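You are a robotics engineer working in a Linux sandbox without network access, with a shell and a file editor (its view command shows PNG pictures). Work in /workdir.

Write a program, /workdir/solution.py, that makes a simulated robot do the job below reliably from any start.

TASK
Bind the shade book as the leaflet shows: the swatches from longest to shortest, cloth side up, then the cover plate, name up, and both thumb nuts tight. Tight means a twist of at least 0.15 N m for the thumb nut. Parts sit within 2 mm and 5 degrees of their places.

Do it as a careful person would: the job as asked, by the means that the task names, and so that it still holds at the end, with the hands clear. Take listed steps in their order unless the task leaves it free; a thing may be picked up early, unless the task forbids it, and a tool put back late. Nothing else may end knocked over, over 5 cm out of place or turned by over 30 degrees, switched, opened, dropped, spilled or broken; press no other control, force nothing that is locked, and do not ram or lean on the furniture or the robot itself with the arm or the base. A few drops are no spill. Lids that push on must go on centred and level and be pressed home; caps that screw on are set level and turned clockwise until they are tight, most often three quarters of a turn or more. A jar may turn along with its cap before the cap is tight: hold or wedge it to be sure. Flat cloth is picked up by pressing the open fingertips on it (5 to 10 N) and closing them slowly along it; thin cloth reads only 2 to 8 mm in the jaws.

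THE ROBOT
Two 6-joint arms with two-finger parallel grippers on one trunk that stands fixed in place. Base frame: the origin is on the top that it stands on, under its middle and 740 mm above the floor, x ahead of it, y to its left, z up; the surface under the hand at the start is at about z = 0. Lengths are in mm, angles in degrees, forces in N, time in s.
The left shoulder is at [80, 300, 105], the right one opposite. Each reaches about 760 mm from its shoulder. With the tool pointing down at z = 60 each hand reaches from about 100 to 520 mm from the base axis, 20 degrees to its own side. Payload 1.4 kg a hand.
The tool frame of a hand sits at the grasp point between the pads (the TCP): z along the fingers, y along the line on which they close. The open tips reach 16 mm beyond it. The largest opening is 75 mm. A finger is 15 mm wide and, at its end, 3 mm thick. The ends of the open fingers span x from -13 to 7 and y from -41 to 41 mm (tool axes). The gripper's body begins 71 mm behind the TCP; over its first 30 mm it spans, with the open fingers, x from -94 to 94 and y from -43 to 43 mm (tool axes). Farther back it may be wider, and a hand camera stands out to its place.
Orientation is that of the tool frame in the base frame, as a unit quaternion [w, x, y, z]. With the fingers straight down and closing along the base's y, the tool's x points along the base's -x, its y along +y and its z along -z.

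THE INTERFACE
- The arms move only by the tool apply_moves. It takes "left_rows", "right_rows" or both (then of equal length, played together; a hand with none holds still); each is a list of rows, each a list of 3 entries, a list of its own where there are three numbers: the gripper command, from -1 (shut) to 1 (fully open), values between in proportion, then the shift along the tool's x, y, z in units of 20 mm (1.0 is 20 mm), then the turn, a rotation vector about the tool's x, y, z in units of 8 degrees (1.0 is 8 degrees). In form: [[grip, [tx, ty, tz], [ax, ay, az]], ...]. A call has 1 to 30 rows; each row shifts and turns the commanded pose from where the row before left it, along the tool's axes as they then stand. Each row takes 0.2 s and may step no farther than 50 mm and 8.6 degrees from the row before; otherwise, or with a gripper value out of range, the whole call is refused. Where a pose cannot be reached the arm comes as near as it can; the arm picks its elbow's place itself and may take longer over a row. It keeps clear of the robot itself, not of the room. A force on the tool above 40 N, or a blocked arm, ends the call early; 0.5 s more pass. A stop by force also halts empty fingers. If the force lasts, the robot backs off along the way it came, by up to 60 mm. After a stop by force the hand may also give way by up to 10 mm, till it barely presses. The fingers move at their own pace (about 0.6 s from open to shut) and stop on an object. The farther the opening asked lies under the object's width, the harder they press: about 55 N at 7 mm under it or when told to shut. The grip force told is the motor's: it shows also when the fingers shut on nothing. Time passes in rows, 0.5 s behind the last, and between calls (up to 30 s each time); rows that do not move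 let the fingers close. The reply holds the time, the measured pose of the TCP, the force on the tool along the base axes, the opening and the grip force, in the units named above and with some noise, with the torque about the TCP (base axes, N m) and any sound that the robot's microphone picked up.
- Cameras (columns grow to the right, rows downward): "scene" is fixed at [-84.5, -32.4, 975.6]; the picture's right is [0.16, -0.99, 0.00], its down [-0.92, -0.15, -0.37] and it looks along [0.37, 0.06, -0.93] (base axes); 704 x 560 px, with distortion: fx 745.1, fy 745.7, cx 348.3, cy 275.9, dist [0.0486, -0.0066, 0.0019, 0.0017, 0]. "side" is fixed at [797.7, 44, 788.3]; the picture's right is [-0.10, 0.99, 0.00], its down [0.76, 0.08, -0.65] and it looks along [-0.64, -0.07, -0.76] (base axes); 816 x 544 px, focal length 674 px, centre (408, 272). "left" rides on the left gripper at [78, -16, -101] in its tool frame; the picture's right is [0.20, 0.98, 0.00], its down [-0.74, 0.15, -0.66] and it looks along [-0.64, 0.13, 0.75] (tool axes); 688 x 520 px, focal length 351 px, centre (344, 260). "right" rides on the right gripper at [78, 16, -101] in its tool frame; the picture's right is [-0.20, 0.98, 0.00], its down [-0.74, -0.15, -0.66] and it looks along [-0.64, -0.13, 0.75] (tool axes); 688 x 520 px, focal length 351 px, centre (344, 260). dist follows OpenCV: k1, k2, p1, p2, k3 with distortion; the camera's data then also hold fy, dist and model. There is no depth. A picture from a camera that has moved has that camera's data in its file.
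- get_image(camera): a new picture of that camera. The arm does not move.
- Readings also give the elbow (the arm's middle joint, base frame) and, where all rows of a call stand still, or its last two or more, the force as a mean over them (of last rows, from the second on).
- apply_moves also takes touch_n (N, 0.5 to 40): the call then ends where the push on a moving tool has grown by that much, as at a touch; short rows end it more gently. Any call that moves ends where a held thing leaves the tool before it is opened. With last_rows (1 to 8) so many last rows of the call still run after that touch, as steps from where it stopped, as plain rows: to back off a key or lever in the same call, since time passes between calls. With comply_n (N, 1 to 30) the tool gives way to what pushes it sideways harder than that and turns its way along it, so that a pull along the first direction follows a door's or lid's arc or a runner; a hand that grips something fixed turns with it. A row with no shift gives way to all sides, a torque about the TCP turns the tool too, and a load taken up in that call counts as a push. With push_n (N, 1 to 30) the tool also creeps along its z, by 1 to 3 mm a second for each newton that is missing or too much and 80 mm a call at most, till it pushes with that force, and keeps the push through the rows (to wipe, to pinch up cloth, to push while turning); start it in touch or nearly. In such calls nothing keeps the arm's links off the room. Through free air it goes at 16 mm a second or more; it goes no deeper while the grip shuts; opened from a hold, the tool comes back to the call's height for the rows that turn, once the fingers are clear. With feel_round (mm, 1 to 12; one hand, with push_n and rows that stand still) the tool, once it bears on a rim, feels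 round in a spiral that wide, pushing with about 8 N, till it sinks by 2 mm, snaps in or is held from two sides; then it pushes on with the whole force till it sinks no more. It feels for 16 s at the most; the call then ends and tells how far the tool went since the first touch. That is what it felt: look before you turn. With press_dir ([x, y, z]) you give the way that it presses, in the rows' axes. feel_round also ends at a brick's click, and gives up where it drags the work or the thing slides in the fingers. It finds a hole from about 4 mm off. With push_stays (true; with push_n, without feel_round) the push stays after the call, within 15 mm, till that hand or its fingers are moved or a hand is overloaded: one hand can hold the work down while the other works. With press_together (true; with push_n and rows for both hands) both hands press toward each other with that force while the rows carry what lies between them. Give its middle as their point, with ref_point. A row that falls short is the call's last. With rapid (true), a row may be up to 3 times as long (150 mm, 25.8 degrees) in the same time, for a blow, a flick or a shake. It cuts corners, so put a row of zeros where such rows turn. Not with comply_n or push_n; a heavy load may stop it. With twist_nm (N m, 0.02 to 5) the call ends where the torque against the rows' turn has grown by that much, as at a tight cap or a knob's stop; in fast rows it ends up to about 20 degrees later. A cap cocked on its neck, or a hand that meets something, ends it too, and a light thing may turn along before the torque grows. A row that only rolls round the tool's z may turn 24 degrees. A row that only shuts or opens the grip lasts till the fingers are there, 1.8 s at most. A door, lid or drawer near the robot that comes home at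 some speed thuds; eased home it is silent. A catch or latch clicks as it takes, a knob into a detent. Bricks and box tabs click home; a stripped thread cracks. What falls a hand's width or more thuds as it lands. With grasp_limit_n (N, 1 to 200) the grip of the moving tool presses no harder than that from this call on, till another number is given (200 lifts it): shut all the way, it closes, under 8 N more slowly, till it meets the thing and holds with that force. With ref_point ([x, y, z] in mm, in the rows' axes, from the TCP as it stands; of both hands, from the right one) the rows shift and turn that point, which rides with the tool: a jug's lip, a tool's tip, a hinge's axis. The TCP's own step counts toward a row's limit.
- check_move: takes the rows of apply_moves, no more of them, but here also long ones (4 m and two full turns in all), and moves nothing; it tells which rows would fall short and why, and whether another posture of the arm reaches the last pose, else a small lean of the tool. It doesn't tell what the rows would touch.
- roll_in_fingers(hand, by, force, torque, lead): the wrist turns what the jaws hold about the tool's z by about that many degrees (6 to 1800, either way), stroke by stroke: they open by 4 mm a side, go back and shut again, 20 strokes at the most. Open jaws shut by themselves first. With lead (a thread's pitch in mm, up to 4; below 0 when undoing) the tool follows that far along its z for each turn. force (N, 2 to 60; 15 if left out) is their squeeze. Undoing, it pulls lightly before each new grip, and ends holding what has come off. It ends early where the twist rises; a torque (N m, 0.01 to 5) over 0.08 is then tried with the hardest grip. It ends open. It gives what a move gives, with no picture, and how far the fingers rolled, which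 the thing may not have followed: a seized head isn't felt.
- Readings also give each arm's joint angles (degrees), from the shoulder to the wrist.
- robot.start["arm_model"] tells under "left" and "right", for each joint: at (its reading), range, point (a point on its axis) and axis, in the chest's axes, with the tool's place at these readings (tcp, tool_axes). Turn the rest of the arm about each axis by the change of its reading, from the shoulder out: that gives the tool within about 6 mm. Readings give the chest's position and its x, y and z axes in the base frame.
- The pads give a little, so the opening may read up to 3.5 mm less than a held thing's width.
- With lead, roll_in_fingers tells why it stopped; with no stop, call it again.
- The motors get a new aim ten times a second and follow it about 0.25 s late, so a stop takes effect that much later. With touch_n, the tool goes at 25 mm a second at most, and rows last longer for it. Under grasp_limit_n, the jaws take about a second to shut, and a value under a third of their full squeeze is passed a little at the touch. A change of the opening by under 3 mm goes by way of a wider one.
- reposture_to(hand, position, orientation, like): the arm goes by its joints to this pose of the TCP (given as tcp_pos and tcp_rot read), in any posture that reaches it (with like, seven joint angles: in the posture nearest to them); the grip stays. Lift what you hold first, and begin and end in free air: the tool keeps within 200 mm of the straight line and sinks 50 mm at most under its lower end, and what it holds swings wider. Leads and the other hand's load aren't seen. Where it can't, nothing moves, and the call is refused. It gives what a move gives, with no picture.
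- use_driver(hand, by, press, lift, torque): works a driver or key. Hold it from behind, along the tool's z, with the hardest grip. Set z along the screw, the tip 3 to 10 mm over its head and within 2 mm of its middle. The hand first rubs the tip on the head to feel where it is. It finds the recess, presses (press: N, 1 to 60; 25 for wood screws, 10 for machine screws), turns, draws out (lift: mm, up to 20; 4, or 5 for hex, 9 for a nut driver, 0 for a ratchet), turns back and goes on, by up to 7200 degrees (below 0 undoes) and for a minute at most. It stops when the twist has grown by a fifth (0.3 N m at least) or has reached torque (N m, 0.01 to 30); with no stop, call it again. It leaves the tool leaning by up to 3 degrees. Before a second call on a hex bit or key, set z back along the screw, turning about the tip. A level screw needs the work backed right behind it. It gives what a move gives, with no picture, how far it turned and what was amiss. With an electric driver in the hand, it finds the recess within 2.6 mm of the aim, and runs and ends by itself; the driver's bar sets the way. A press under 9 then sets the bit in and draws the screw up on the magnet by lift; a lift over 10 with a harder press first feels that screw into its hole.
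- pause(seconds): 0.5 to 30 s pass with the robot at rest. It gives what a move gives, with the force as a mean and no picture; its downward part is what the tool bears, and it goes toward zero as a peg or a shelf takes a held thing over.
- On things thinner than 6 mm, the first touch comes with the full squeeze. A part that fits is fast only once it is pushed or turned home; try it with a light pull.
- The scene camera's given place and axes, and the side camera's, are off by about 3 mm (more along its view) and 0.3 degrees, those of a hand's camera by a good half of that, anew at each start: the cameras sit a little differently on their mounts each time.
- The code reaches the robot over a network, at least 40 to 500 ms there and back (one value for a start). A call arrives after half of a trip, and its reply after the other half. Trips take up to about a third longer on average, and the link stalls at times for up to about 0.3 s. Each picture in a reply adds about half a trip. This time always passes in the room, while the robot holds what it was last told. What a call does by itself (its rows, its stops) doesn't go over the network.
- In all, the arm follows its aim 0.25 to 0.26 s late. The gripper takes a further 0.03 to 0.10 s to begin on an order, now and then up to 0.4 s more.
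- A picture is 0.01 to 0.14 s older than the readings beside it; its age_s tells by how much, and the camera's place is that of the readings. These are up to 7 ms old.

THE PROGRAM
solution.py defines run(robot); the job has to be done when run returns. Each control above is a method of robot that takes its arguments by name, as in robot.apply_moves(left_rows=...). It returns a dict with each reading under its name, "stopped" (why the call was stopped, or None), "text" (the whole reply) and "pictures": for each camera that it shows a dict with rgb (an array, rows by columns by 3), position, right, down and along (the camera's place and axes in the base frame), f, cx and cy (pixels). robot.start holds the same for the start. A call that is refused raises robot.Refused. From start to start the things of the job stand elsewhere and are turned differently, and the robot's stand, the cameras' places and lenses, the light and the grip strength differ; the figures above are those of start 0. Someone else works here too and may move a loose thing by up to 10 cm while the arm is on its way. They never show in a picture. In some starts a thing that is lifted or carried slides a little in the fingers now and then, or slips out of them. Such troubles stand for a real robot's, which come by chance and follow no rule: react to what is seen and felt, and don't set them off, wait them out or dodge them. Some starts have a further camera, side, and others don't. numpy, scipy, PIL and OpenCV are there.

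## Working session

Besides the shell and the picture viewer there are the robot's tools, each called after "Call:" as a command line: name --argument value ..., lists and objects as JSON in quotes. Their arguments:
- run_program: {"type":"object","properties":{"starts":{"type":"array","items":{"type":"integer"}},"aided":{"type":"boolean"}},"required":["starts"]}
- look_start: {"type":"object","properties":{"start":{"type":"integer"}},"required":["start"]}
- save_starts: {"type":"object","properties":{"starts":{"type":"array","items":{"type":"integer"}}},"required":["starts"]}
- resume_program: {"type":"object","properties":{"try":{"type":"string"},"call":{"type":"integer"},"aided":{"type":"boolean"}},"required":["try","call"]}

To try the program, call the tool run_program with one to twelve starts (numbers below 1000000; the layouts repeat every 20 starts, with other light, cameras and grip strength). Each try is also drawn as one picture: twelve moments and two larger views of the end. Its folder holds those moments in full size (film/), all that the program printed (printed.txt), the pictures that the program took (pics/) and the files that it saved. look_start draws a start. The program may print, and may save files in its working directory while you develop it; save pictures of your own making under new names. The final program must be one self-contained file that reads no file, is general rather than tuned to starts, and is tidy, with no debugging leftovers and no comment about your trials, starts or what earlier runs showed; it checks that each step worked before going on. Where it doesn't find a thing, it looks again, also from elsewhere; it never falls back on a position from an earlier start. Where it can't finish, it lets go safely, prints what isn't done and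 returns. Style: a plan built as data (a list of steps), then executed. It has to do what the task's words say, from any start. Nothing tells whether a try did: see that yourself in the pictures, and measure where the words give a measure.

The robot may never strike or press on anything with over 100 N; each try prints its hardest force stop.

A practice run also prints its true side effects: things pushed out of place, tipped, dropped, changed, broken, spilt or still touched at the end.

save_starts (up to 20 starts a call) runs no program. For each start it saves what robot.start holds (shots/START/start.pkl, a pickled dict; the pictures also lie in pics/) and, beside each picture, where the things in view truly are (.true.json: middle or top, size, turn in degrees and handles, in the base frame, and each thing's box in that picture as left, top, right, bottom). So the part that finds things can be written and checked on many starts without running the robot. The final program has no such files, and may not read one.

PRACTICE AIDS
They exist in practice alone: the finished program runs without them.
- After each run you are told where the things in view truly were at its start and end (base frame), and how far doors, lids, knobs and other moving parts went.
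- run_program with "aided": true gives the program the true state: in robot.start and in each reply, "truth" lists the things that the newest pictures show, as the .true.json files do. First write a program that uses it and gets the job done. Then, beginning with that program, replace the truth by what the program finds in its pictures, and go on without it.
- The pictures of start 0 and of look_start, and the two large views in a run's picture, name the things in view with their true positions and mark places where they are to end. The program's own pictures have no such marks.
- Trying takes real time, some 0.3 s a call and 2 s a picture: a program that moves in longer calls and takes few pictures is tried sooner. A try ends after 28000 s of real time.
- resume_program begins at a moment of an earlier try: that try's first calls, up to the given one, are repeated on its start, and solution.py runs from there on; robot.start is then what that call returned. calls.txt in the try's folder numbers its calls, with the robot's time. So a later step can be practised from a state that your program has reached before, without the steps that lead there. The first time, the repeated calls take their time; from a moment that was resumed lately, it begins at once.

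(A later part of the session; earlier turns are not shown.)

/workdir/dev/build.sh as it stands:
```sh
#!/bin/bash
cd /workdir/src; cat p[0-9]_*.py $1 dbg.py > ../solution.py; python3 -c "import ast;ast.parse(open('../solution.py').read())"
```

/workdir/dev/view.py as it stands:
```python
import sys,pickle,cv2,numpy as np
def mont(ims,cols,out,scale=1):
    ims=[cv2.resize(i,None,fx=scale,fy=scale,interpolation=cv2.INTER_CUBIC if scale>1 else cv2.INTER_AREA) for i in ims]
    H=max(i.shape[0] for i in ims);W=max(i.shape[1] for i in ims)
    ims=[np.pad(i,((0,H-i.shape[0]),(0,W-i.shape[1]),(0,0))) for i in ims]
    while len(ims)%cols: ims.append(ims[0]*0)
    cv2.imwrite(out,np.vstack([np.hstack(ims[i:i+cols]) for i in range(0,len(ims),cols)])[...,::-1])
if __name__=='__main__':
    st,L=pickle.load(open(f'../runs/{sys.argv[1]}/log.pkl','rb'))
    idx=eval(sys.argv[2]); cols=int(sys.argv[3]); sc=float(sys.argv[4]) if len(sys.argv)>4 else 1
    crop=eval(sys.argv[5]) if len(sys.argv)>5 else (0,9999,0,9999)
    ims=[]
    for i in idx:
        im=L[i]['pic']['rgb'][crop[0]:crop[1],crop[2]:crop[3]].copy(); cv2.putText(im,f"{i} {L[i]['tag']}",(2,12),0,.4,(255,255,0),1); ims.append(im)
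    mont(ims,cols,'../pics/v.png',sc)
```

View /workdir/pics/v.png

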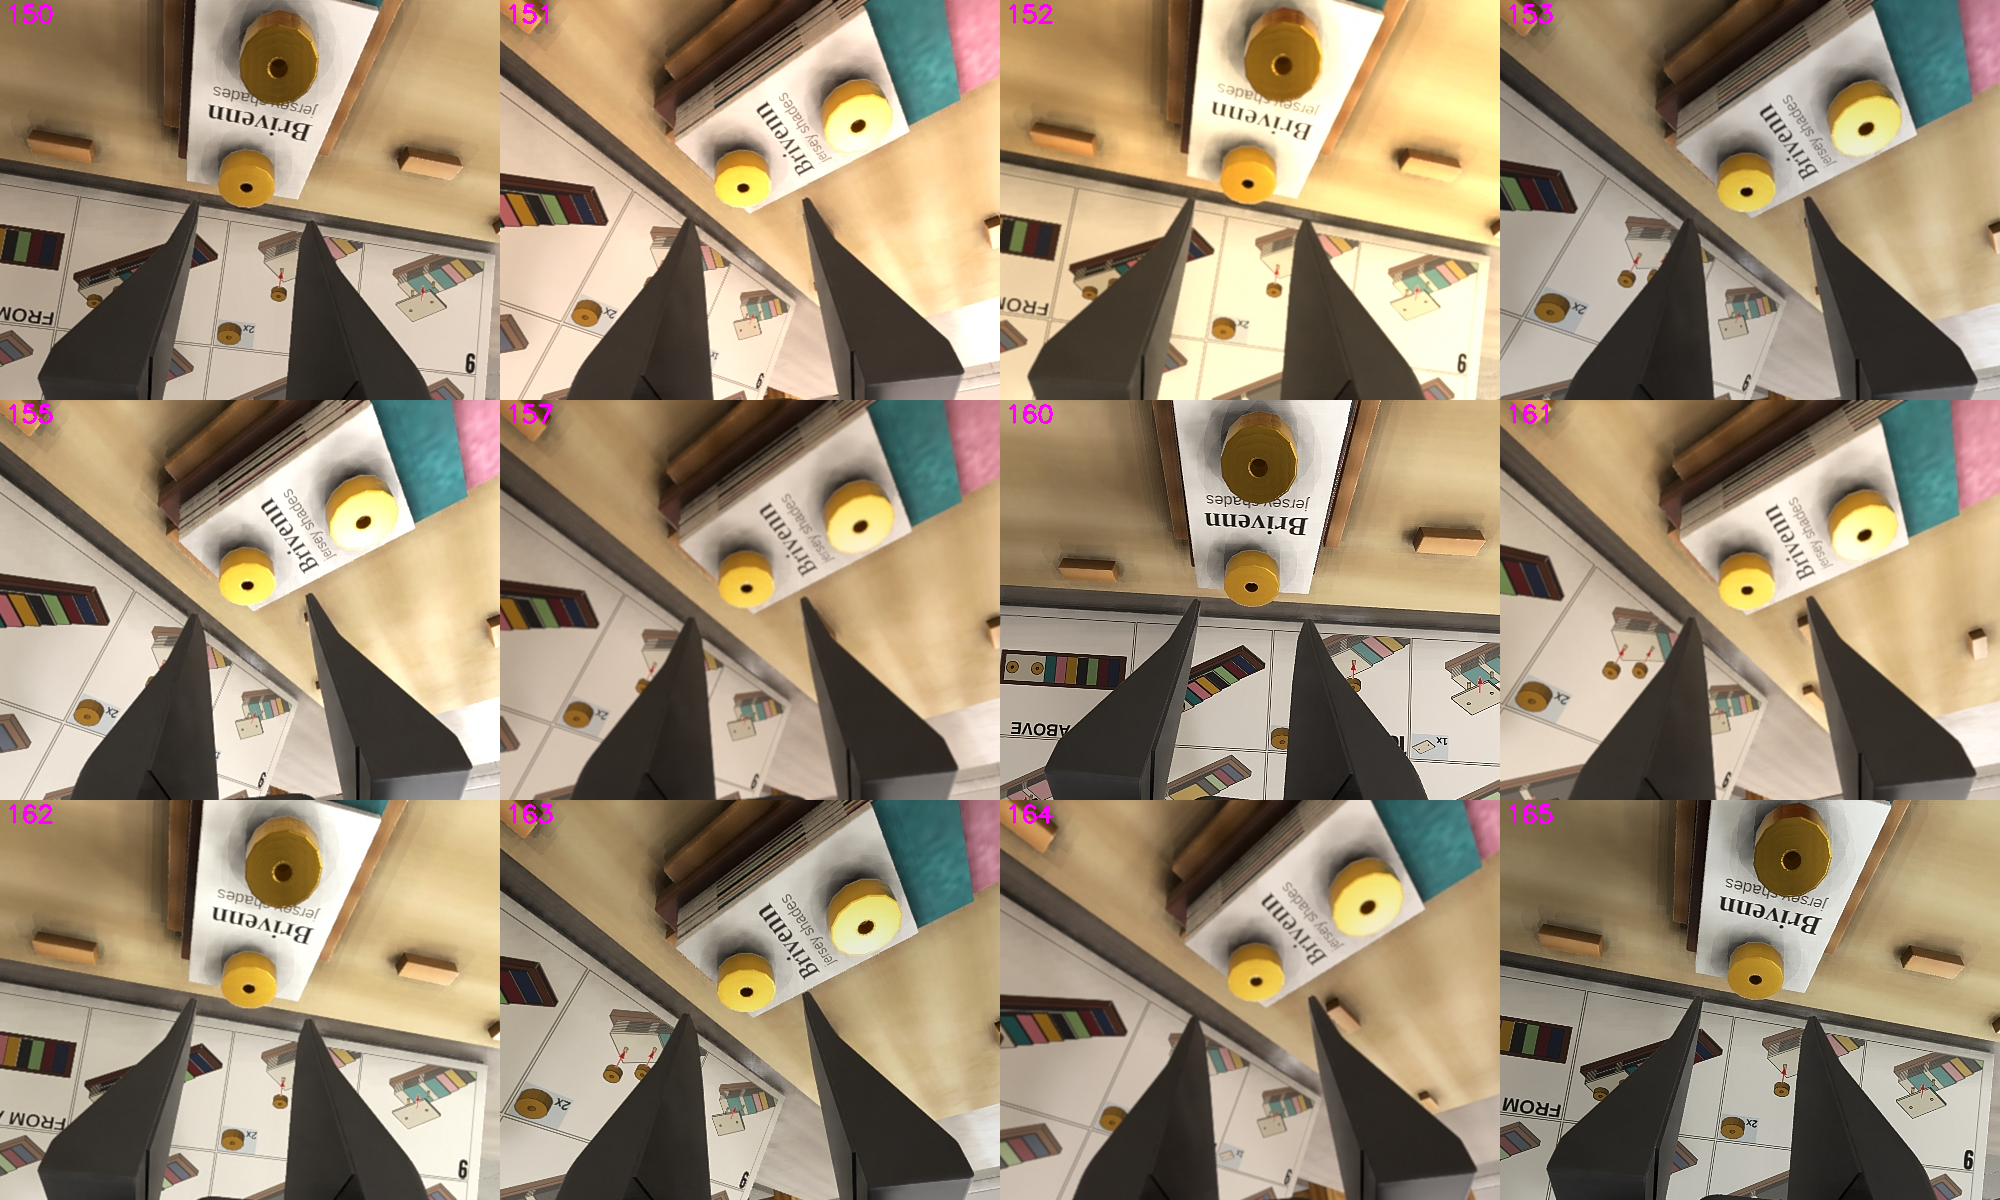

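```bash
cd /workdir/dev; cat > seq.py <<'E'
import sys,glob,os,cv2
from view import mont
d=f'/workdir/runs/{sys.argv[1]}'
F=[f for f in sorted(glob.glob(d+'/pics/*.png'),key=lambda f:int(os.path.basename(f).split('_')[0])) if not os.path.basename(f).startswith('000')]
print(len(F),[os.path.basename(f)[:-4] for f in F[int(sys.argv[2]):int(sys.argv[3])]])
ims=[]
for f in F[int(sys.argv[2]):int(sys.argv[3])]:
    im=cv2.resize(cv2.imread(f)[...,::-1],(688,520))[20:340,164:524].copy(); cv2.putText(im,os.path.basename(f)[:-4],(5,20),0,0.6,(255,0,255),2); ims.append(im)
mont(ims,6,sys.argv[4],1)
E
python3 seq.py 030_start164 36 54 /workdir/pics/v.png; python3 seq.py 030_start163 38 62 /workdir/pics/v2.png
```

```text
68 ['248_right', '255_right', '260_right', '267_right', '277_right', '280_right', '289_right', '295_right', '308_right', '315_right', '318_scene', '321_right', '326_right', '333_right', '337_right', '342_right', '353_right', '439_right']
72 ['261_right', '263_scene', '266_right', '270_right', '275_right', '282_right', '286_right', '295_right', '304_right', '311_right', '314_right', '323_right', '327_right', '338_right', '344_right', '347_scene', '350_right', '355_right', '360_right', '365_right', '369_right', '378_right', '464_right', '467_scene']
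```

View /workdir/pics/v.png

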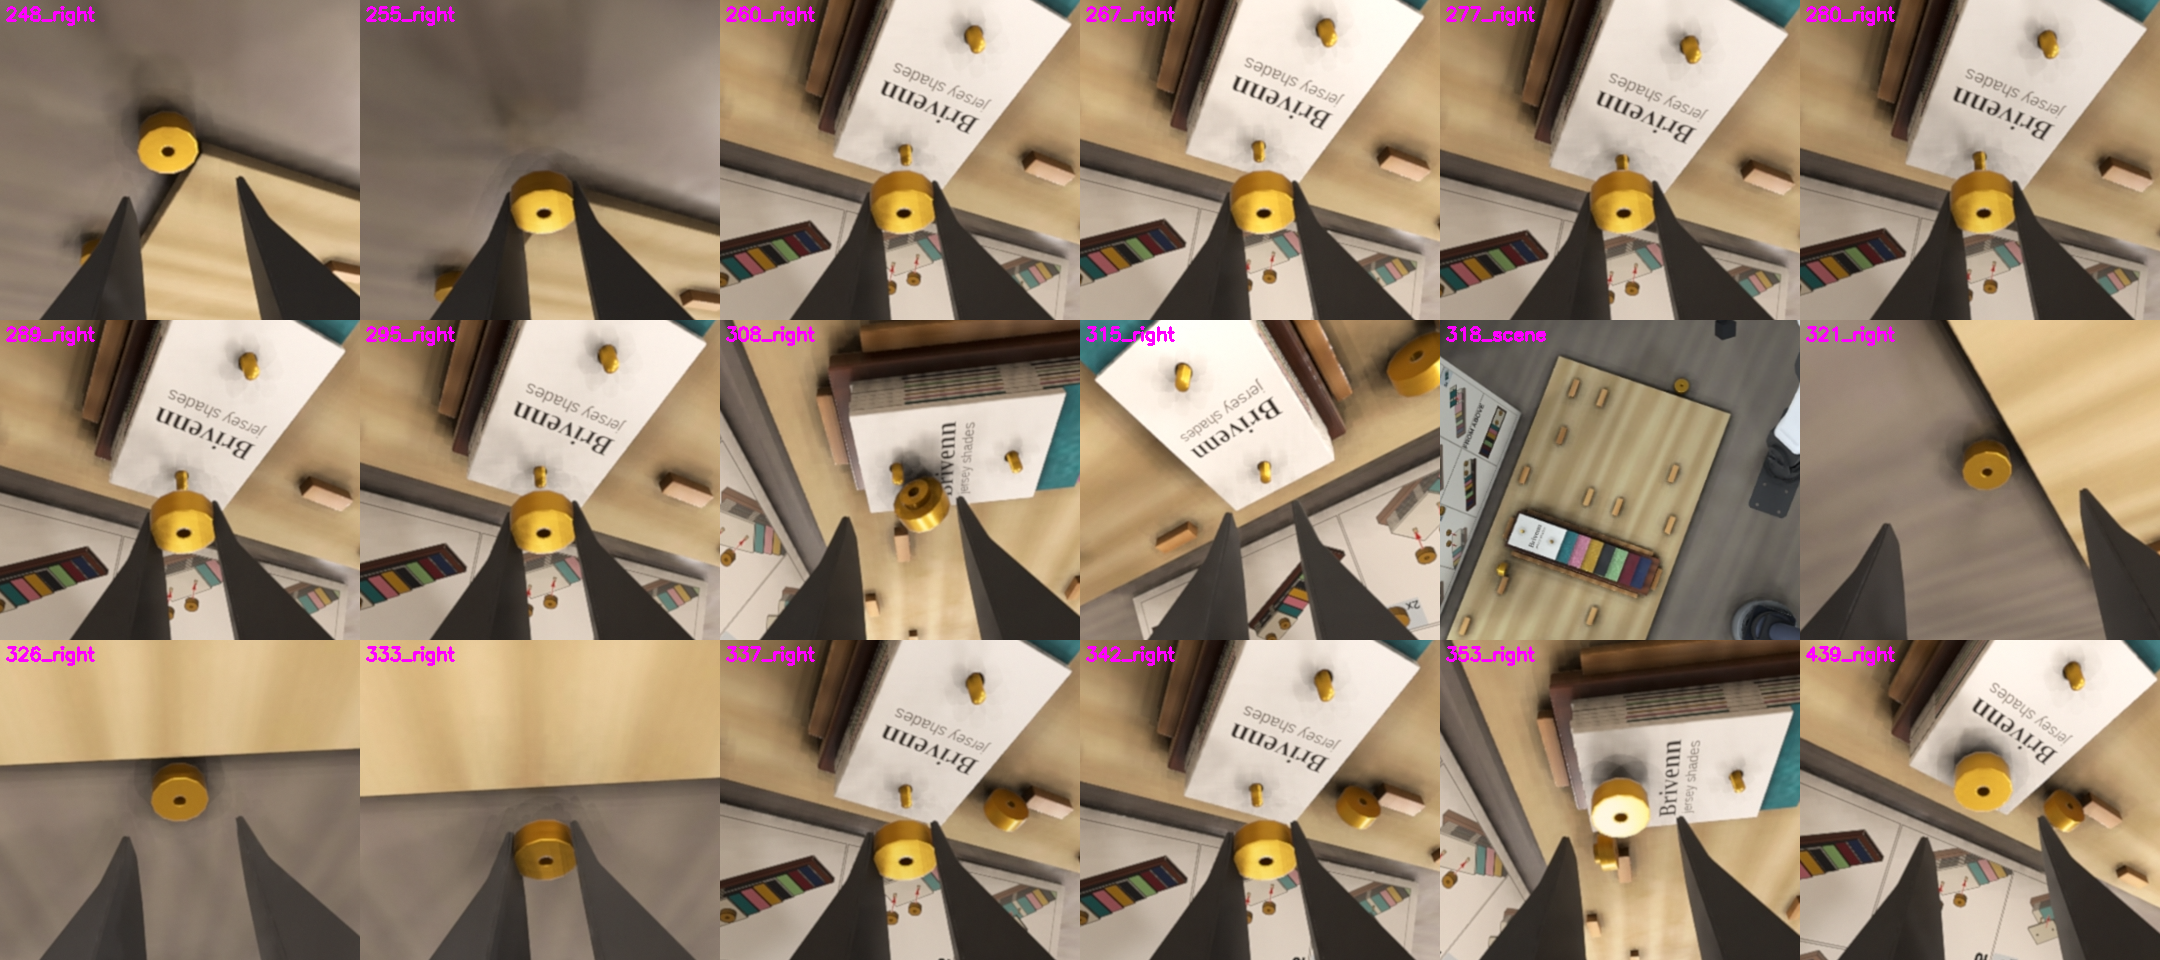

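View /workdir/pics/v2.png

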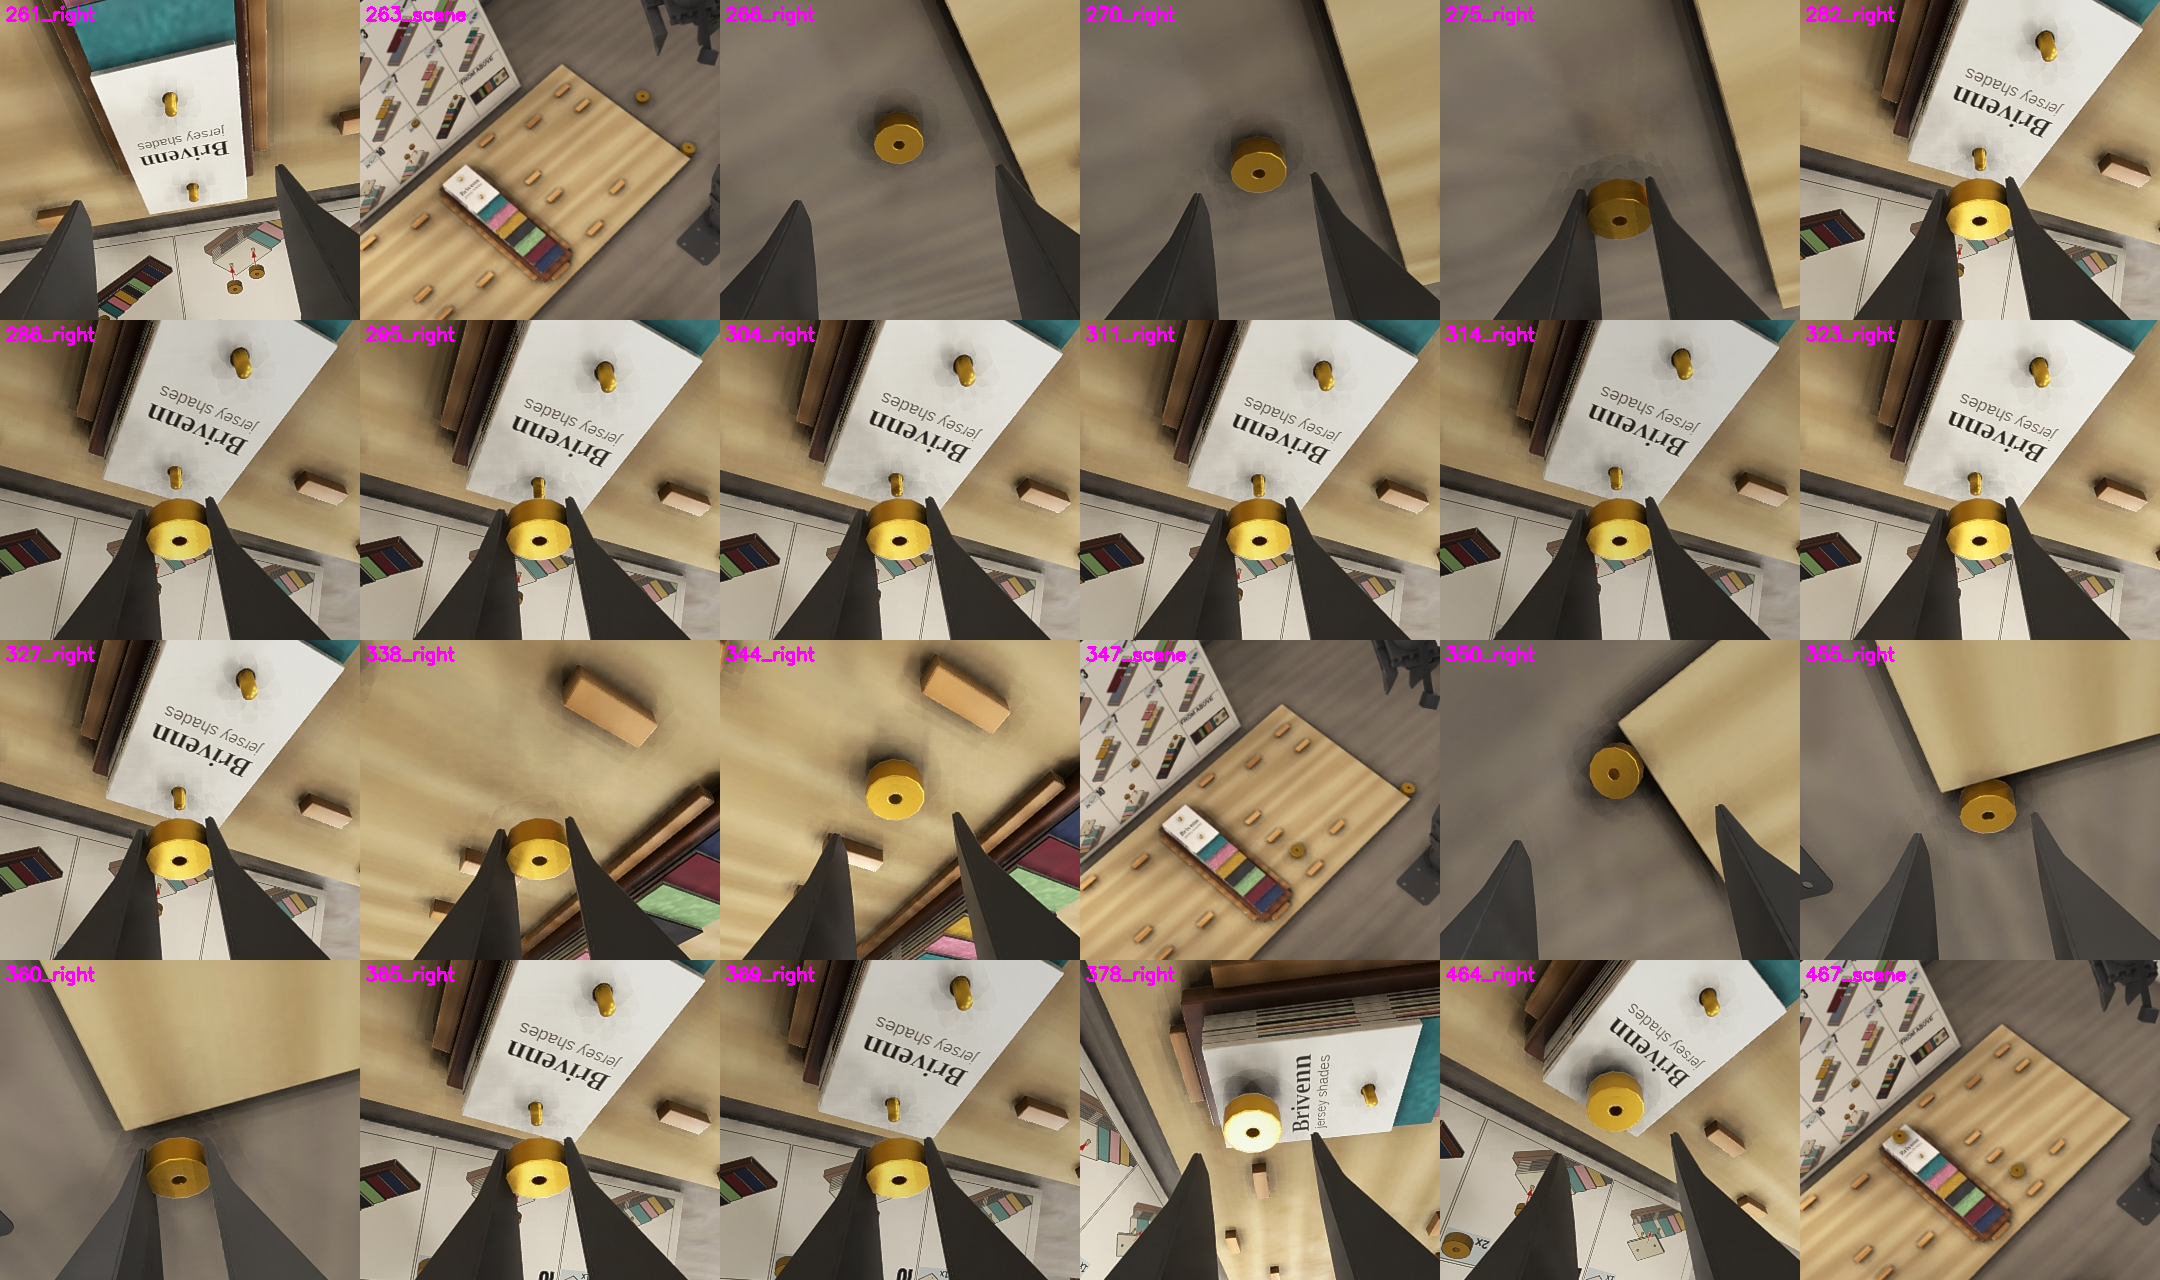

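```bash
cd /workdir; cp solution.py dev/clean_v24.py; mkdir -p src/old/v24; cp src/p?_*.py src/dbg.py src/old/v24/; dev/build.sh
```

```text
(no output)
```

Call:
run_program --starts '[163,164]'

```text
start 163: the program ran to its end; ended at 975 s after 462 calls; force stops 0; side effects: none; picture: runs/031_start163/film.png
truly, at the start (base frame, mm): blue swatch middle [337.0, -210.0, 22.0], turned -90.0 degrees; red swatch middle [348.0, 260.0, 22.0], turned -90.0 degrees; green swatch middle [359.0, 80.0, 22.0], turned -90.0 degrees; black swatch middle [405.0, 170.0, 22.0], turned -90.0 degrees; yellow swatch middle [416.0, -120.0, 22.0], turned -90.0 degrees; pink swatch middle [256.0, -120.0, 22.0], turned -90.0 degrees; teal swatch middle [247.0, 170.0, 22.0], turned -90.0 degrees; cover plate middle [424.0, -300.0, 22.0], turned -90.0 degrees; thumb nut middle [197.0, -362.0, 9.0], turned -28.0 degrees; thumb nut middle [334.0, -397.0, 7.0], turned -140.0 degrees; shade book back middle [335.0, -20.0, 34.0], turned -90.0 degrees; shade book board middle [340.0, -20.0, 10.0], turned -90.0 degrees; shade book leaflet middle [619.0, -48.0, 133.0], turned -90.0 degrees
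truly, at the end (base frame, mm): blue swatch middle [336.0, -20.0, 24.0], turned -90.0 degrees; red swatch middle [347.0, -20.0, 27.0], turned -91.0 degrees; green swatch middle [358.0, -20.0, 30.0], turned -91.0 degrees; black swatch middle [369.0, -20.0, 33.0], turned -91.0 degrees; yellow swatch middle [380.0, -20.0, 36.0], turned -91.0 degrees; pink swatch middle [391.0, -20.0, 39.0], turned -91.0 degrees; teal swatch middle [402.0, -21.0, 42.0], turned -90.0 degrees; cover plate middle [414.0, -21.0, 46.0], turned -89.0 degrees; thumb nut middle [387.0, -21.0, 55.0], turned 9.0 degrees; thumb nut middle [439.0, -21.0, 55.0], turned 163.0 degrees; shade book back middle [334.0, -20.0, 34.0], turned -91.0 degrees; shade book board middle [340.0, -20.0, 10.0], turned -90.0 degrees
The book is bound and both nuts are tight.

start 164: the program ran to its end; ended at 1023 s after 455 calls; force stops 0; side effects: none; picture: runs/031_start164/film.png
truly, at the start (base frame, mm): blue swatch middle [337.0, -210.0, 22.0], turned -90.0 degrees; red swatch middle [348.0, 260.0, 22.0], turned -90.0 degrees; green swatch middle [359.0, 80.0, 22.0], turned -90.0 degrees; black swatch middle [405.0, 170.0, 22.0], turned -90.0 degrees; yellow swatch middle [416.0, -120.0, 22.0], turned -90.0 degrees; pink swatch middle [256.0, -120.0, 22.0], turned -90.0 degrees; teal swatch middle [247.0, 170.0, 22.0], turned -90.0 degrees; cover plate middle [424.0, -300.0, 22.0], turned -90.0 degrees; thumb nut middle [182.0, -365.0, 7.0], turned -58.0 degrees; thumb nut middle [279.0, -370.0, 7.0], turned -141.0 degrees; shade book back middle [335.0, -20.0, 34.0], turned -90.0 degrees; shade book board middle [340.0, -20.0, 10.0], turned -90.0 degrees; shade book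 leaflet middle [623.0, -19.0, 133.0], turned -90.0 degrees
truly, at the end (base frame, mm): blue swatch middle [337.0, -22.0, 24.0], turned -90.0 degrees; red swatch middle [347.0, -21.0, 27.0], turned -90.0 degrees; green swatch middle [358.0, -20.0, 30.0], turned -90.0 degrees; black swatch middle [369.0, -20.0, 33.0], turned -91.0 degrees; yellow swatch middle [380.0, -21.0, 36.0], turned -91.0 degrees; pink swatch middle [391.0, -21.0, 39.0], turned -91.0 degrees; teal swatch middle [402.0, -21.0, 42.0], turned -91.0 degrees; cover plate middle [413.0, -21.0, 46.0], turned -90.0 degrees; thumb nut middle [440.0, -21.0, 55.0], turned -176.0 degrees; thumb nut middle [388.0, -21.0, 55.0], turned -128.0 degrees; shade book back middle [335.0, -20.0, 34.0], turned -90.0 degrees; shade book board middle [340.0, -20.0, 10.0], turned -90.0 degrees
The book is bound and both nuts are tight.
```

```bash
cd /workdir/dev; cat > n2.py <<'E'
import glob,re,sys
for d in sorted(sum((glob.glob(f'/workdir/runs/{r}_*') for r in sys.argv[1:]),[])):
    L=[l for l in open(d+'/out.txt') if 'CHECK ' not in l]; on=False; seq=[]; held=''; side=''
    for l in L:
        if "('bind', 'cover')" in l and 'CHECKPOINT' in l: on=True
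        if not on: continue
        t=l.split('] ',1)[-1].strip()
        if t.startswith('look') and 'held' in t: held=t[t.index('held'):]; side=t[5]; seq.append('L')
        if t.startswith('in ['): seq.append(re.sub(r'\s+',' ',t[3:t.index(']')+1]))
        if t.startswith('started') or 'TROUBLE' in t:
            print(d[-3:],side,re.sub(r'\s+',' ',held),''.join(seq),'->',re.sub(r'\s+',' ',t)[:50]); seq=[]
E
python3 n2.py 021 026 028 029 031 | cut -c1-260
```

```text
100 r held 0.87 [ 1.3 -0.2 14.7] 19.6 gap 23.9 LLLLL[-0.68 0.69 0.43][0.07 1.04 0.5 ][0.62 0.19 0.8 ][1.04 0.3 0.79]LLL[-0.83 -0.53 -0.54][-0.4 -0.53 -0.54][-0.19 -0.88 -0.44][ 0.05 -1.46 -0.66]LL[-0.5 0.26 -0.51][-0.12 -0. -0.63][-0.04 -0.26 -0.72][ 0.17 -0.1
100 r held 0.93 [-0.2 0. 9.7] 15.8 gap 23.9 LLLL[-0.24 0.59 0.44][ 0.41 0.42 -3.51] -> started [-0.42 0.34 4.76]
100 l held 0.94 [-4.2 0.1 9.5] 16.2 gap 22.1 LLLLLLLL[ 0.45 0.26 -4.22] -> started [ 0.18 -0.74 3.77]
101 r held 0.99 [-1.7 -0.1 8.8] 14.5 gap 22.7 LLLLL[-0.03 -0.05 -4.47] -> started [-0.45 0.35 3.73]
101 r held 0.94 [-1.4 -0.1 12.5] 12.8 gap 22.1 LLLL[-0.08 -0.66 -4.8 ] -> started [ 0.49 -1.49 3.51]
102 l held 0.93 [-2.7 0.1 11.4] 16.6 gap 23.1 LLLLL[ 0.25 0.14 -4.67] -> started [ 0.44 -0.13 3.1 ]
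102 r held 0.94 [-4.4 -0.1 11.6] 24.3 gap 22.2 LLL[ 0.84 -0.39 -4.73] -> started [ 0.48 -0.1 3.89]
103 r held 0.9 [-2.3 0.1 9.4] 21.2 gap 22.2 LLLL[-0.83 0.63 -3.57] -> started [-1.08 1.2 3.87]
103 r held 0.92 [-3.2 -0. 9.3] 14.6 gap 23.3 LLL[-0.48 0.6 -0.93][-0.15 -0.22 -1.22][ 0.05 -0.29 -1.13][ 0.91 0.03 -3.82] -> started [0.21 0.41 3.02]
104 r held 0.9 [-1. -0.1 10.6] 14.3 gap 22.2 LLL[ 0.8 0.21 -5.84] -> started [ 0.17 -0.37 2.41]
104 r held 0.81 [-3.9 -0.1 9.2] 14.7 gap 23.5 LLLL[ 0.15 1.29 -4.46] -> started [-0.64 -0.86 3.83]
105 l held 0.97 [-3.1 0.3 8.9] 14.3 gap 23.1 LLLLL[-1.74 0.14 -0.84][-1.38 0.35 -0.94][-1.07 -0.18 -0.76][-0.88 0.27 -0.85]LLLLLL[-0.66 -0.23 -0.94][-0.34 -0.21 -0.88][-0.21 -0.24 -0.89][ 0.01 -0.03 -0.99]LLLL[-0.27 -0.44 -0.79][ 0.24 -0.99 -0.73][ 0.43 -1.11 
105 l held 0.97 [-2.5 0.1 10.6] 25.4 gap 23.1 LLL[ 0.54 1.59 -4.73] -> started [1.26 0.2 3.64]
105 l held 0.98 [-1.5 0.3 9. ] 14.8 gap 22.9 LLLLL[-0.59 0.65 -1.23][-0.37 1.04 -1.26][ 1.17 0.36 -5.57] -> started [ 0.92 -0.65 2.75]
106 r held 0.84 [-3.6 -0.3 10.5] 17.0 gap 23.9 LL[-0.6 0.2 -0.77][ 1.05 0.44 -4.99] -> started [ 0.94 -0.62 3.48]
106 r held 0.92 [-2.7 -0.1 9.1] 15.0 gap 22.2 LLL[ 0.17 0.25 -4.21] -> started [ 0.6 -0.4 4.14]
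107 r held 0.81 [-0.2 -0.1 16.1] 15.7 gap 24.0 LLLLLLL[-1.07 0.62 -0.55][-0.79 0.68 -0.61][-0.62 -0. -0.93][-0.15 0.64 -0.81]LLLL[-2.84 -0. -1.06][-2.42 0.06 -0.92][-1.95 0.49 -0.9 ][-1.21 -0.49 -0.57]LLL -> TROUBLE fasten ('far',) the board is not seen from
107 l held 0.91 [-1.9 0.2 9.3] 14.9 gap 22.6 LL -> TROUBLE fasten ('far',) stopped in row 11 (left ha
107 l held 0.91 [-1.9 0.2 9.3] 14.9 gap 22.6  -> TROUBLE fasten ('far',) the nut cannot be made out
107 l held 0.91 [-1.9 0.2 9.3] 14.9 gap 22.6  -> TROUBLE fasten ('far',) the nut cannot be made out
107 l held 0.91 [-1.9 0.2 9.3] 14.9 gap 22.6  -> TROUBLE fasten ('far',) the nut cannot be made out
107 l held 0.91 [-1.9 0.2 9.3] 14.9 gap 22.6  -> TROUBLE fasten ('far',) the nut cannot be made out
107 l held 0.91 [-1.9 0.2 9.3] 14.9 gap 22.6  -> TROUBLE fasten ('far',) the nut cannot be made out
107 l held 0.91 [-1.9 0.2 9.3] 14.9 gap 22.6  -> TROUBLE fasten ('far',) the nut cannot be made out
108 l held 0.97 [-0.4 -0.1 12. ] 24.3 gap 22.0 LLL[-0.31 -0.19 -3.33] -> started [ 0.37 -0.16 4.61]
108 r held 0.88 [-4.2 0. 9.7] 24.5 gap 22.3 LLL[-0.91 0.58 -3.85] -> started [-1.99 -0.17 4.58]
109 r held 0.91 [-0.2 0.1 9.6] 17.3 gap 22.5 LLL[-0.82 0.69 -4.7 ] -> started [-1.05 0.74 4.07]
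109 l held 0.97 [-1. 0.2 9.9] 15.7 gap 22.4 LLLL[-0.74 0.15 -2.15] -> started [ 0.61 -0.97 5.52]
110 l held 0.85 [-3. 0. 9.9] 26.3 gap 22.3 LL[-0.11 -0.26 -3.07] -> started [ 0.58 -0.3 4.61]
110 l held 0.98 [-2.9 0. 9.1] 15.6 gap 23.8 LLL[ 0.68 -0.99 -3.5 ] -> started [ 0.22 -0.69 4.35]
111 r held 0.99 [-4.1 -0. 9.1] 14.0 gap 22.6 LLL[-0.13 -0.31 -4.88] -> started [-0.34 0.3 3.22]
111 r held 0.96 [-2. -0.1 9.8] 15.0 gap 23.6 LLL[-0.37 -0.03 -4.38] -> started [ 0.5 -0.81 3.26]
112 l held 0.97 [-1.4 0.1 10. ] 15.6 gap 23.2 LLLLL[-0.07 -0.8 -4.85] -> started [-0.33 -0.79 2.9 ]
112 r held 0.85 [ 0.1 -0.1 9.4] 24.8 gap 22.2 LLL[ 0.1 0.32 -1.25][ 1.43 0.55 -5.17] -> started [0.61 0.49 3.51]
113    -> TROUBLE fasten ('far',) the nut slipped from the f
113 r held 0.86 [-1.8 -0.1 8.4] 14.9 gap 23.0 LLLLL[-0.66 0.76 -0.41][ 0.77 -0.1 -4.47] -> started [0. 0.4 3.97]
113 r held 0.84 [-1.6 -0. 8.2] 15.2 gap 22.1 LLLL[ 0.26 -0.72 -4.16] -> started [ 0.2 -0.11 4.11]
114 r held 0.91 [-2.9 -0.1 10.4] 24.2 gap 23.8 LLLLLL[-0.15 -0.13 -3.71] -> started [ 0.04 -0.07 4.73]
114 r held 0.87 [-1.9 -0.4 12.4] 18.8 gap 22.4 LL[ 1.03 -1.09 -5.15] -> started [ 0.73 -0.7 3.37]
115 r held 0.97 [-1.4 -0. 8.6] 14.8 gap 23.3 LLL[-0.67 -0.18 -0.92][-0.4 -0.29 -0.93][ 0.44 0.35 -5.01] -> started [ 0.44 -0.39 3.57]
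115 r held 0.97 [-3. 0.1 8.2] 14.4 gap 23.8 LLLLL[ 0.08 0.37 -4.49] -> started [-0.31 -0.08 4.04]
116 r held 0.97 [-5.2 -0.2 12. ] 25.7 gap 23.6 LLL[-1.17 -0.21 -0.91][-0.81 -0.39 -1.12][-0.18 -0.27 -0.72]LL[-0.08 -0.18 -1.28][ 0.22 -0.16 -1.29][ 2.86 -0.73 -4.95] -> started [2.09 1.39 3.74]
116 r held 0.88 [ 0.5 -0.1 8.1] 22.5 gap 22.5 LLLL[-1.1 -0.59 -3.95] -> started [-1.35 0.72 4.37]
117 r held 0.97 [-3.7 -0.1 10.6] 13.8 gap 23.4 LLLL[-0.47 -0.11 -4.59] -> started [-0.61 -0.38 4.35]
117 r held 0.99 [-3. 0. 8.4] 14.3 gap 22.2 LLLLL[-0.44 0.78 -4.48] -> started [-0.72 0.07 4.22]
118 r held 0.94 [-3.6 -0.1 9.2] 14.2 gap 22.1 LLLLL[-0.05 0.62 -4.51] -> started [-0.13 -0.3 4.05]
118 r held 0.89 [-3.3 0. 11. ] 19.4 gap 23.6 LLL[-0.54 0.48 -4.01] -> started [-1.06 0.48 4.87]
119 l held 0.84 [-3. 0. 9.8] 20.3 gap 23.2 LLLL[-0.4 0.28 -4.59] -> started [0.32 0.99 3.27]
119 l held 0.96 [-3.3 0.1 8.6] 15.6 gap 23.8 LLLLL[-0.63 0.88 -1.39][ 1.04 -0.55 -5.36] -> started [ 0.81 -0.82 2.81]
120 r held 0.88 [ 1.6 -0.3 11.8] 13.0 gap 22.5 LLL[-0.09 0.01 -1.01][ 0.15 0.17 -1.03][ 0.41 -0.41 -0.94]LL[ 0.06 0.41 -0.69][ 0.21 0.63 -0.72][ 0.32 0.66 -0.94]LLLLL[-0.31 0.02 -1.05][-0.2 -0.11 -1.15][ 0.02 0.74 -1.27]LL[-0.34 0.05 -1.03][-0.18 0.16 -1.05][ 
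120 r held 0.94 [-3.7 -0. 8.9] 14.1 gap 23.0 LLLL[-0.79 0.4 -0.1 ][ 1.03 -0.46 -4.28] -> started [0.81 0.58 3.96]
120 r held 0.88 [-0. -0.1 9.1] 15.6 gap 23.2 LLLLL[ 0.32 -0.22 -4.22] -> started [ 0.48 -0.33 3.94]
121 r held 0.97 [-3.6 0. 8.8] 14.9 gap 22.1 LLL[-0.15 -0.19 -4.29] -> started [-0.4 0.2 3.9]
121 r held 0.94 [-3.6 -0.1 9.4] 13.3 gap 23.3 LLL[-0.54 -0.02 -0.85][-0.15 -0.58 -0.95][ 0.68 -0.94 -5.12] -> started [ 1.15 -0.19 2.95]
122 l held 0.79 [-2.4 -0.2 9.8] 18.1 gap 23.4 LLLLLL[-1.13 0.16 -4.09] -> started [-0.05 1.24 3.95]
122 r held 0.91 [-0.1 0. 11.6] 25.1 gap 22.0 LLL[-0.68 0.07 -4.19] -> started [-0.9 -0.27 4.16]
122 r held 0.91 [-0.1 0. 11.6] 25.1 gap 22.0  -> TROUBLE fasten ('near',) the fingers find no nut o
122 l held 0.68 [-3.5 0. 12.3] 130.4 gap 24.2 LL -> TROUBLE fasten ('near',) the nut is not where it w
122 l held 0.68 [-3.5 0. 12.3] 130.4 gap 24.2  -> TROUBLE fasten ('near',) no loose nut is in sight
122 l held 0.68 [-3.5 0. 12.3] 130.4 gap 24.2  -> TROUBLE fasten ('near',) no loose nut is in sight
122 l held 0.68 [-3.5 0. 12.3] 130.4 gap 24.2  -> TROUBLE fasten ('near',) no loose nut is in sight
122 l held 0.68 [-3.5 0. 12.3] 130.4 gap 24.2  -> TROUBLE fasten ('near',) no loose nut is in sight
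122 l held 0.68 [-3.5 0. 12.3] 130.4 gap 24.2  -> TROUBLE fasten ('near',) no loose nut is in sight
122 l held 0.68 [-3.5 0. 12.3] 130.4 gap 24.2  -> TROUBLE fasten ('near',) no loose nut is in sight
123 r held 0.93 [-3.3 0.1 8.5] 24.1 gap 22.2 LLLL[-1.1 0.53 -4.28] -> started [-1.17 0.74 4.13]
123 r held 0.82 [-3.3 -0.1 9.7] 14.6 gap 23.4 L -> TROUBLE fasten ('near',) stopped in row 13 (right 
123 r held 0.95 [-1.1 -0.1 8.4] 14.6 gap 22.3 LLLLL[ 0.04 -0.05 -4.7 ] -> started [-0.1 -0.11 3.84]
130 l held 0.96 [-5. 0.2 11.2] 24.6 gap 22.1 LLLL[ 0.42 0.23 -3.88] -> started [ 1.01 -0.21 4.34]
130 l held 0.98 [-2.7 0.1 8.5] 14.7 gap 23.4 LL[ 0.12 0.4 -3.7 ] -> started [ 0.69 -0.12 4.3 ]
131 r held 0.98 [-3.4 -0. 9.2] 14.3 gap 22.4 LLL[-0.41 -0.54 -0.43][ 0.91 -0.76 -4.47] -> started [0.24 0.8 3.67]
131 r held 0.9 [-5.3 0. 9.2] 15.1 gap 23.6 LLL[ 0.19 -0.07 -4.22] -> started [-0.15 0.12 4.32]
132 l held 0.95 [-2.6 0. 8.8] 15.7 gap 23.3 LLLLLL[-0.3 0.21 -0.5 ][ 0.72 0.2 -5.09] -> started [ 0.53 -0.44 2.5 ]
132 r held 0.95 [-4.9 0. 11.1] 28.3 gap 23.7 LLL[ 0.66 0.39 -4.81] -> started [0. 0.25 3.85]
133 r held 0.84 [-3.1 -0.2 14.9] -23.1 gap 22.6 L -> TROUBLE fasten ('far',) stopped in row 8 (right ha
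133 r held 0.95 [-4.2 -0.1 9.2] 13.4 gap 22.3 LLLLLLL[ 0. 0.96 -4.46] -> started [-0.36 0.22 3.59]
133 r held 0.96 [-2.1 -0. 8.3] 14.8 gap 22.4 LLL[-0.19 0.11 -4.47] -> started [-0.38 -0.33 3.98]
134 r held 0.83 [-3.6 -0. 9.4] 21.7 gap 22.2 LLL[ 0.04 -0.05 -4.31] -> started [ 0.04 -0.14 4.09]
134 r held 0.94 [-2.8 0.1 7.9] 15.1 gap 23.5 LLLLL[-0.13 0. -3.43] -> started [-0.62 0.46 4.88]
135 r held 1.0 [-2.4 -0.1 8.6] 14.8 gap 23.4 LLL[-0.17 -0.23 -4.89] -> started [-0.23 -0.45 3.56]
135 r held 0.97 [-5.2 0.1 8.2] 14.1 gap 22.2 LLLLL[-0.66 0.03 -4.35] -> started [-0.6 0.71 4.1 ]
136 r held 0.95 [-4.5 -0.2 11.8] 25.5 gap 23.8 LLL[-0.94 -0.06 -1.18][-0.58 -0.35 -1.19][-0.22 0.49 -1.11]LL[-1.15 -0.18 -1.13][-0.74 -0.39 -1.13][ 2.48 -0.27 -5.38] -> started [1.56 1.82 3.42]
136 r held 0.95 [-4.5 -0.2 11.8] 25.5 gap 23.8  -> TROUBLE fasten ('near',) the nut cannot be made ou
136 r held 0.96 [ 1.2 0. 10.8] 36.8 gap 22.3 LL -> TROUBLE fasten ('near',) the nut has slid in the f
136 l held 0.76 [-2.1 0. 11.7] 18.5 gap 23.6 LLLL[ 0.28 0.45 -4.33] -> started [0.09 0.21 4.19]
137 r held 0.9 [-4.5 -0.1 9.7] 15.0 gap 22.4 LLLLL[-0.15 0.56 -4.43] -> started [-0.43 0.17 3.96]
137 r held 0.84 [-1.9 -0.5 11.3] 18.5 gap 23.4 LLL[ 0.87 -0.41 -5.59] -> started [0.74 0.04 2.89]
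138 r held 0.99 [-5.6 0. 9.6] 14.3 gap 23.9 LLL[-0.23 -0.18 -4.04] -> started [-0.91 0.69 4.2 ]
138 r held 0.93 [-3.6 0. 8.5] 14.0 gap 22.3 LLLLL[ 0.26 0.22 -3.91] -> started [ 0.02 -0.09 4.15]
139 l held 0.95 [-0.4 0.1 11.2] 21.2 gap 23.2 LLL[-1. 0.26 -4.99] -> started [0.37 0.56 3.19]
139 l held 0.95 [-0.4 0.1 11.2] 21.2 gap 23.2  -> TROUBLE fasten ('near',) the nut cannot be made ou
139 l held 0.97 [-0.7 0.1 9.3] 15.4 gap 23.8 LLLL[-0.76 -0.1 -1.2 ][-0.46 -0.26 -1.22][ 1.06 -0.74 -5.29] -> started [ 0.38 -1.21 2.72]
140 r held 0.96 [-2.9 0. 9.5] 14.9 gap 22.3 LLLLL[-0.42 -0.24 -3.95] -> started [-0.49 -0.56 4.29]
140 r held 0.97 [-5. -0.1 10.5] 13.9 gap 22.2 LLLLL[-0.23 0.09 -0.7 ][ 0.09 0.31 -0.63][ 1.05 0.33 -4.97] -> started [ 1.03 -0.09 3.24]
141 r held 0.96 [-0.4 -0. 8. ] 14.3 gap 22.0 LLL[ 0.3 0.31 -4.99] -> started [-0.14 0.08 2.94]
141 r held 0.78 [ 1.6 0.3 11.2] 9.5 gap 22.1 LL -> TROUBLE fasten ('near',) the nut has slid in the f
141 r held 0.89 [-2.4 0.1 9. ] 15.1 gap 23.3 LLLL[ 0.24 0.1 -4.13] -> started [-0.35 0.06 4.12]
142 l held 0.98 [-2.6 0.2 8.7] 15.5 gap 23.8 LLLLL[-0.39 -0.55 -4.57] -> started [-0.4 -0.28 3.42]
142 r held 0.91 [-4.3 -0.3 12. ] 27.3 gap 23.5 LL[ 0.14 0.08 -5.11] -> started [-0.01 -0.05 3.3 ]
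143 r held 0.91 [-3.5 0.2 9.4] 21.2 gap 22.3 LLLL[-0.72 0.58 -3.96] -> started [-1.09 1.11 4.46]
143 r held 0.97 [-2.3 0. 9.2] 14.1 gap 23.4 LLLL[-0.12 -0.25 -5.02] -> started [ 0.11 -0.41 3.39]
144 r held 0.91 [-1.2 -0. 7.8] 16.6 gap 23.8 LLLL[-1.09 -0.52 -3.26] -> started [-0.76 0.25 4.62]
144 r held 0.85 [-0.1 -0.1 9.3] 17.1 gap 22.2 LLL[-0.42 0.08 -0.94][-0.07 -0.08 -0.82][ 1.07 -0.76 -5.19] -> started [0.52 0.79 3.05]
145 l held 0.86 [-3.6 0.2 10.3] 21.3 gap 22.6 LLL[ 0.24 -0.1 -4.41] -> started [0.62 0.14 3.77]
145 l held 0.95 [0.3 0.1 9.5] 16.0 gap 23.5 LLLLLL[ 0.88 0.18 -4.63] -> started [ 0.19 -0.65 3.46]
146 r held 0.99 [-3.1 -0. 10.1] 15.0 gap 22.3 LLLLLL[ 0.18 0.46 -4.13] -> started [ 0.08 -0.22 4.35]
146 r held 0.94 [-1.4 -0.1 8.2] 14.8 gap 23.8 LLL[ 0.65 -1.04 -4.31] -> started [ 0.63 -0.07 4.16]
147 r held 0.89 [-1.3 -0.2 9.4] 25.9 gap 23.3 LLL[-1.84 0.1 -1.57] -> started [0.15 0.29 3.41]
147 l held 0.96 [-6.6 0.2 10.9] 15.8 gap 23.3 LLLLLL[-0.5 -0.05 -1.15][-0.22 -0.08 -1.16][-0. -0.04 -1.16]LL[-0.19 -0.46 -0.95][ 0.02 -0.25 -0.99][ 0.22 -0.22 -1. ]LL[ 0.18 -0.56 -1.03][ 1.3 -0.04 -5.06] -> started [ 0.72 -1.34 3.21]
148 l held 0.98 [-2.2 0.1 10.4] 25.2 gap 22.4 LLL[ 0.57 -0.11 -3.92] -> started [ 0.81 -0.14 3.68]
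148 r held 0.85 [-3.3 0. 10.3] 25.2 gap 23.5 LLL[-1.26 -0.2 -1.13][-0.99 -0.37 -1.14][ 1.14 -0.52 -5.15] -> started [-0.14 -0.08 3.71]
149 r held 0.95 [-3.6 0. 8.8] 13.8 gap 22.0 LLL[ 0.09 -0.87 -4.97] -> started [ 0.01 -0.03 3.37]
149 l held 0.98 [-3.4 -0. 8.2] 16.1 gap 22.0 LLL[ 0.72 -0.01 -4.4 ] -> started [-0.29 -0.84 3.81]
154 r held 0.84 [-2.9 -0.2 11.6] 21.7 gap 22.0 LLLLL[ 0.02 0.13 -0.69][ 0.71 -0.12 -4.97] -> started [ 0.84 -0.44 3.94]
154 r held 0.99 [-4.3 0. 9.5] 15.2 gap 22.0 LLLLL[ 0.05 0.51 -3.77] -> started [-0.58 -0.74 5.3 ]
156 r held 0.97 [-2.2 -0.1 11.5] 25.4 gap 24.0 LLL[-0.77 0.92 -0.88][ 2.2 -0.31 -5.24] -> started [0.74 1.7 3.42]
156 r held 0.93 [-2.1 0. 9.3] 14.6 gap 22.4 LLLL[-0.62 0.93 -3.97] -> started [-0.95 -0.24 4.21]
158 r held 0.93 [-0.2 -0. 8.2] 28.9 gap 22.4 L -> TROUBLE fasten ('far',) stopped in row 18 (right h
158 r held 1.0 [ 0.4 -0. 12.3] 14.5 gap 22.2 LLL[ 0.85 -0.59 -4.11] -> started [-0.04 -0.14 3.97]
158 r held 0.95 [-0. -0.1 8.5] 13.9 gap 23.0 LLL[-0.64 -0.17 -0.68][-0.33 -0.33 -0.72][-0.12 -0.24 -0.71]LLL[-0.2 -0.27 -0.65][ 1.1 -0.03 -5.3 ] -> started [ 1.52 -0.5 3.11]
159 l held 0.86 [-2.7 -0.1 10.4] 23.3 gap 23.1 LLL[-0.84 0.5 -4.58] -> started [0.18 0.35 3.42]
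159 l held 0.87 [-3.7 -0. 9.5] 18.3 gap 23.9 LLLLL[-0.26 0.31 -4.49] -> started [0.31 0.16 3.56]
163 r held 0.94 [-3.7 -0.1 9.3] 14.2 gap 23.5 LLL[-0.62 -0.99 -0.98][-0.49 0.23 -0.95][ 1.76 0.09 -5.27] -> started [1.26 0.74 3.03]
163 r held 0.97 [ 0.1 -0. 9.2] 15.1 gap 22.4 LLLL[-0.1 0.11 -4.59] -> started [-0.3 0.48 4. ]
164 r held 0.91 [-0.4 -0.1 9.5] 14.3 gap 23.4 LLL[ 0.55 0.59 -4.77] -> started [-0.05 -0.32 3.56]
164 r held 0.82 [-4.6 -0.1 10.5] 18.3 gap 22.4 LLL[ 0.35 -0.32 -5.1 ] -> started [ 0.26 -0.12 3.34]
```

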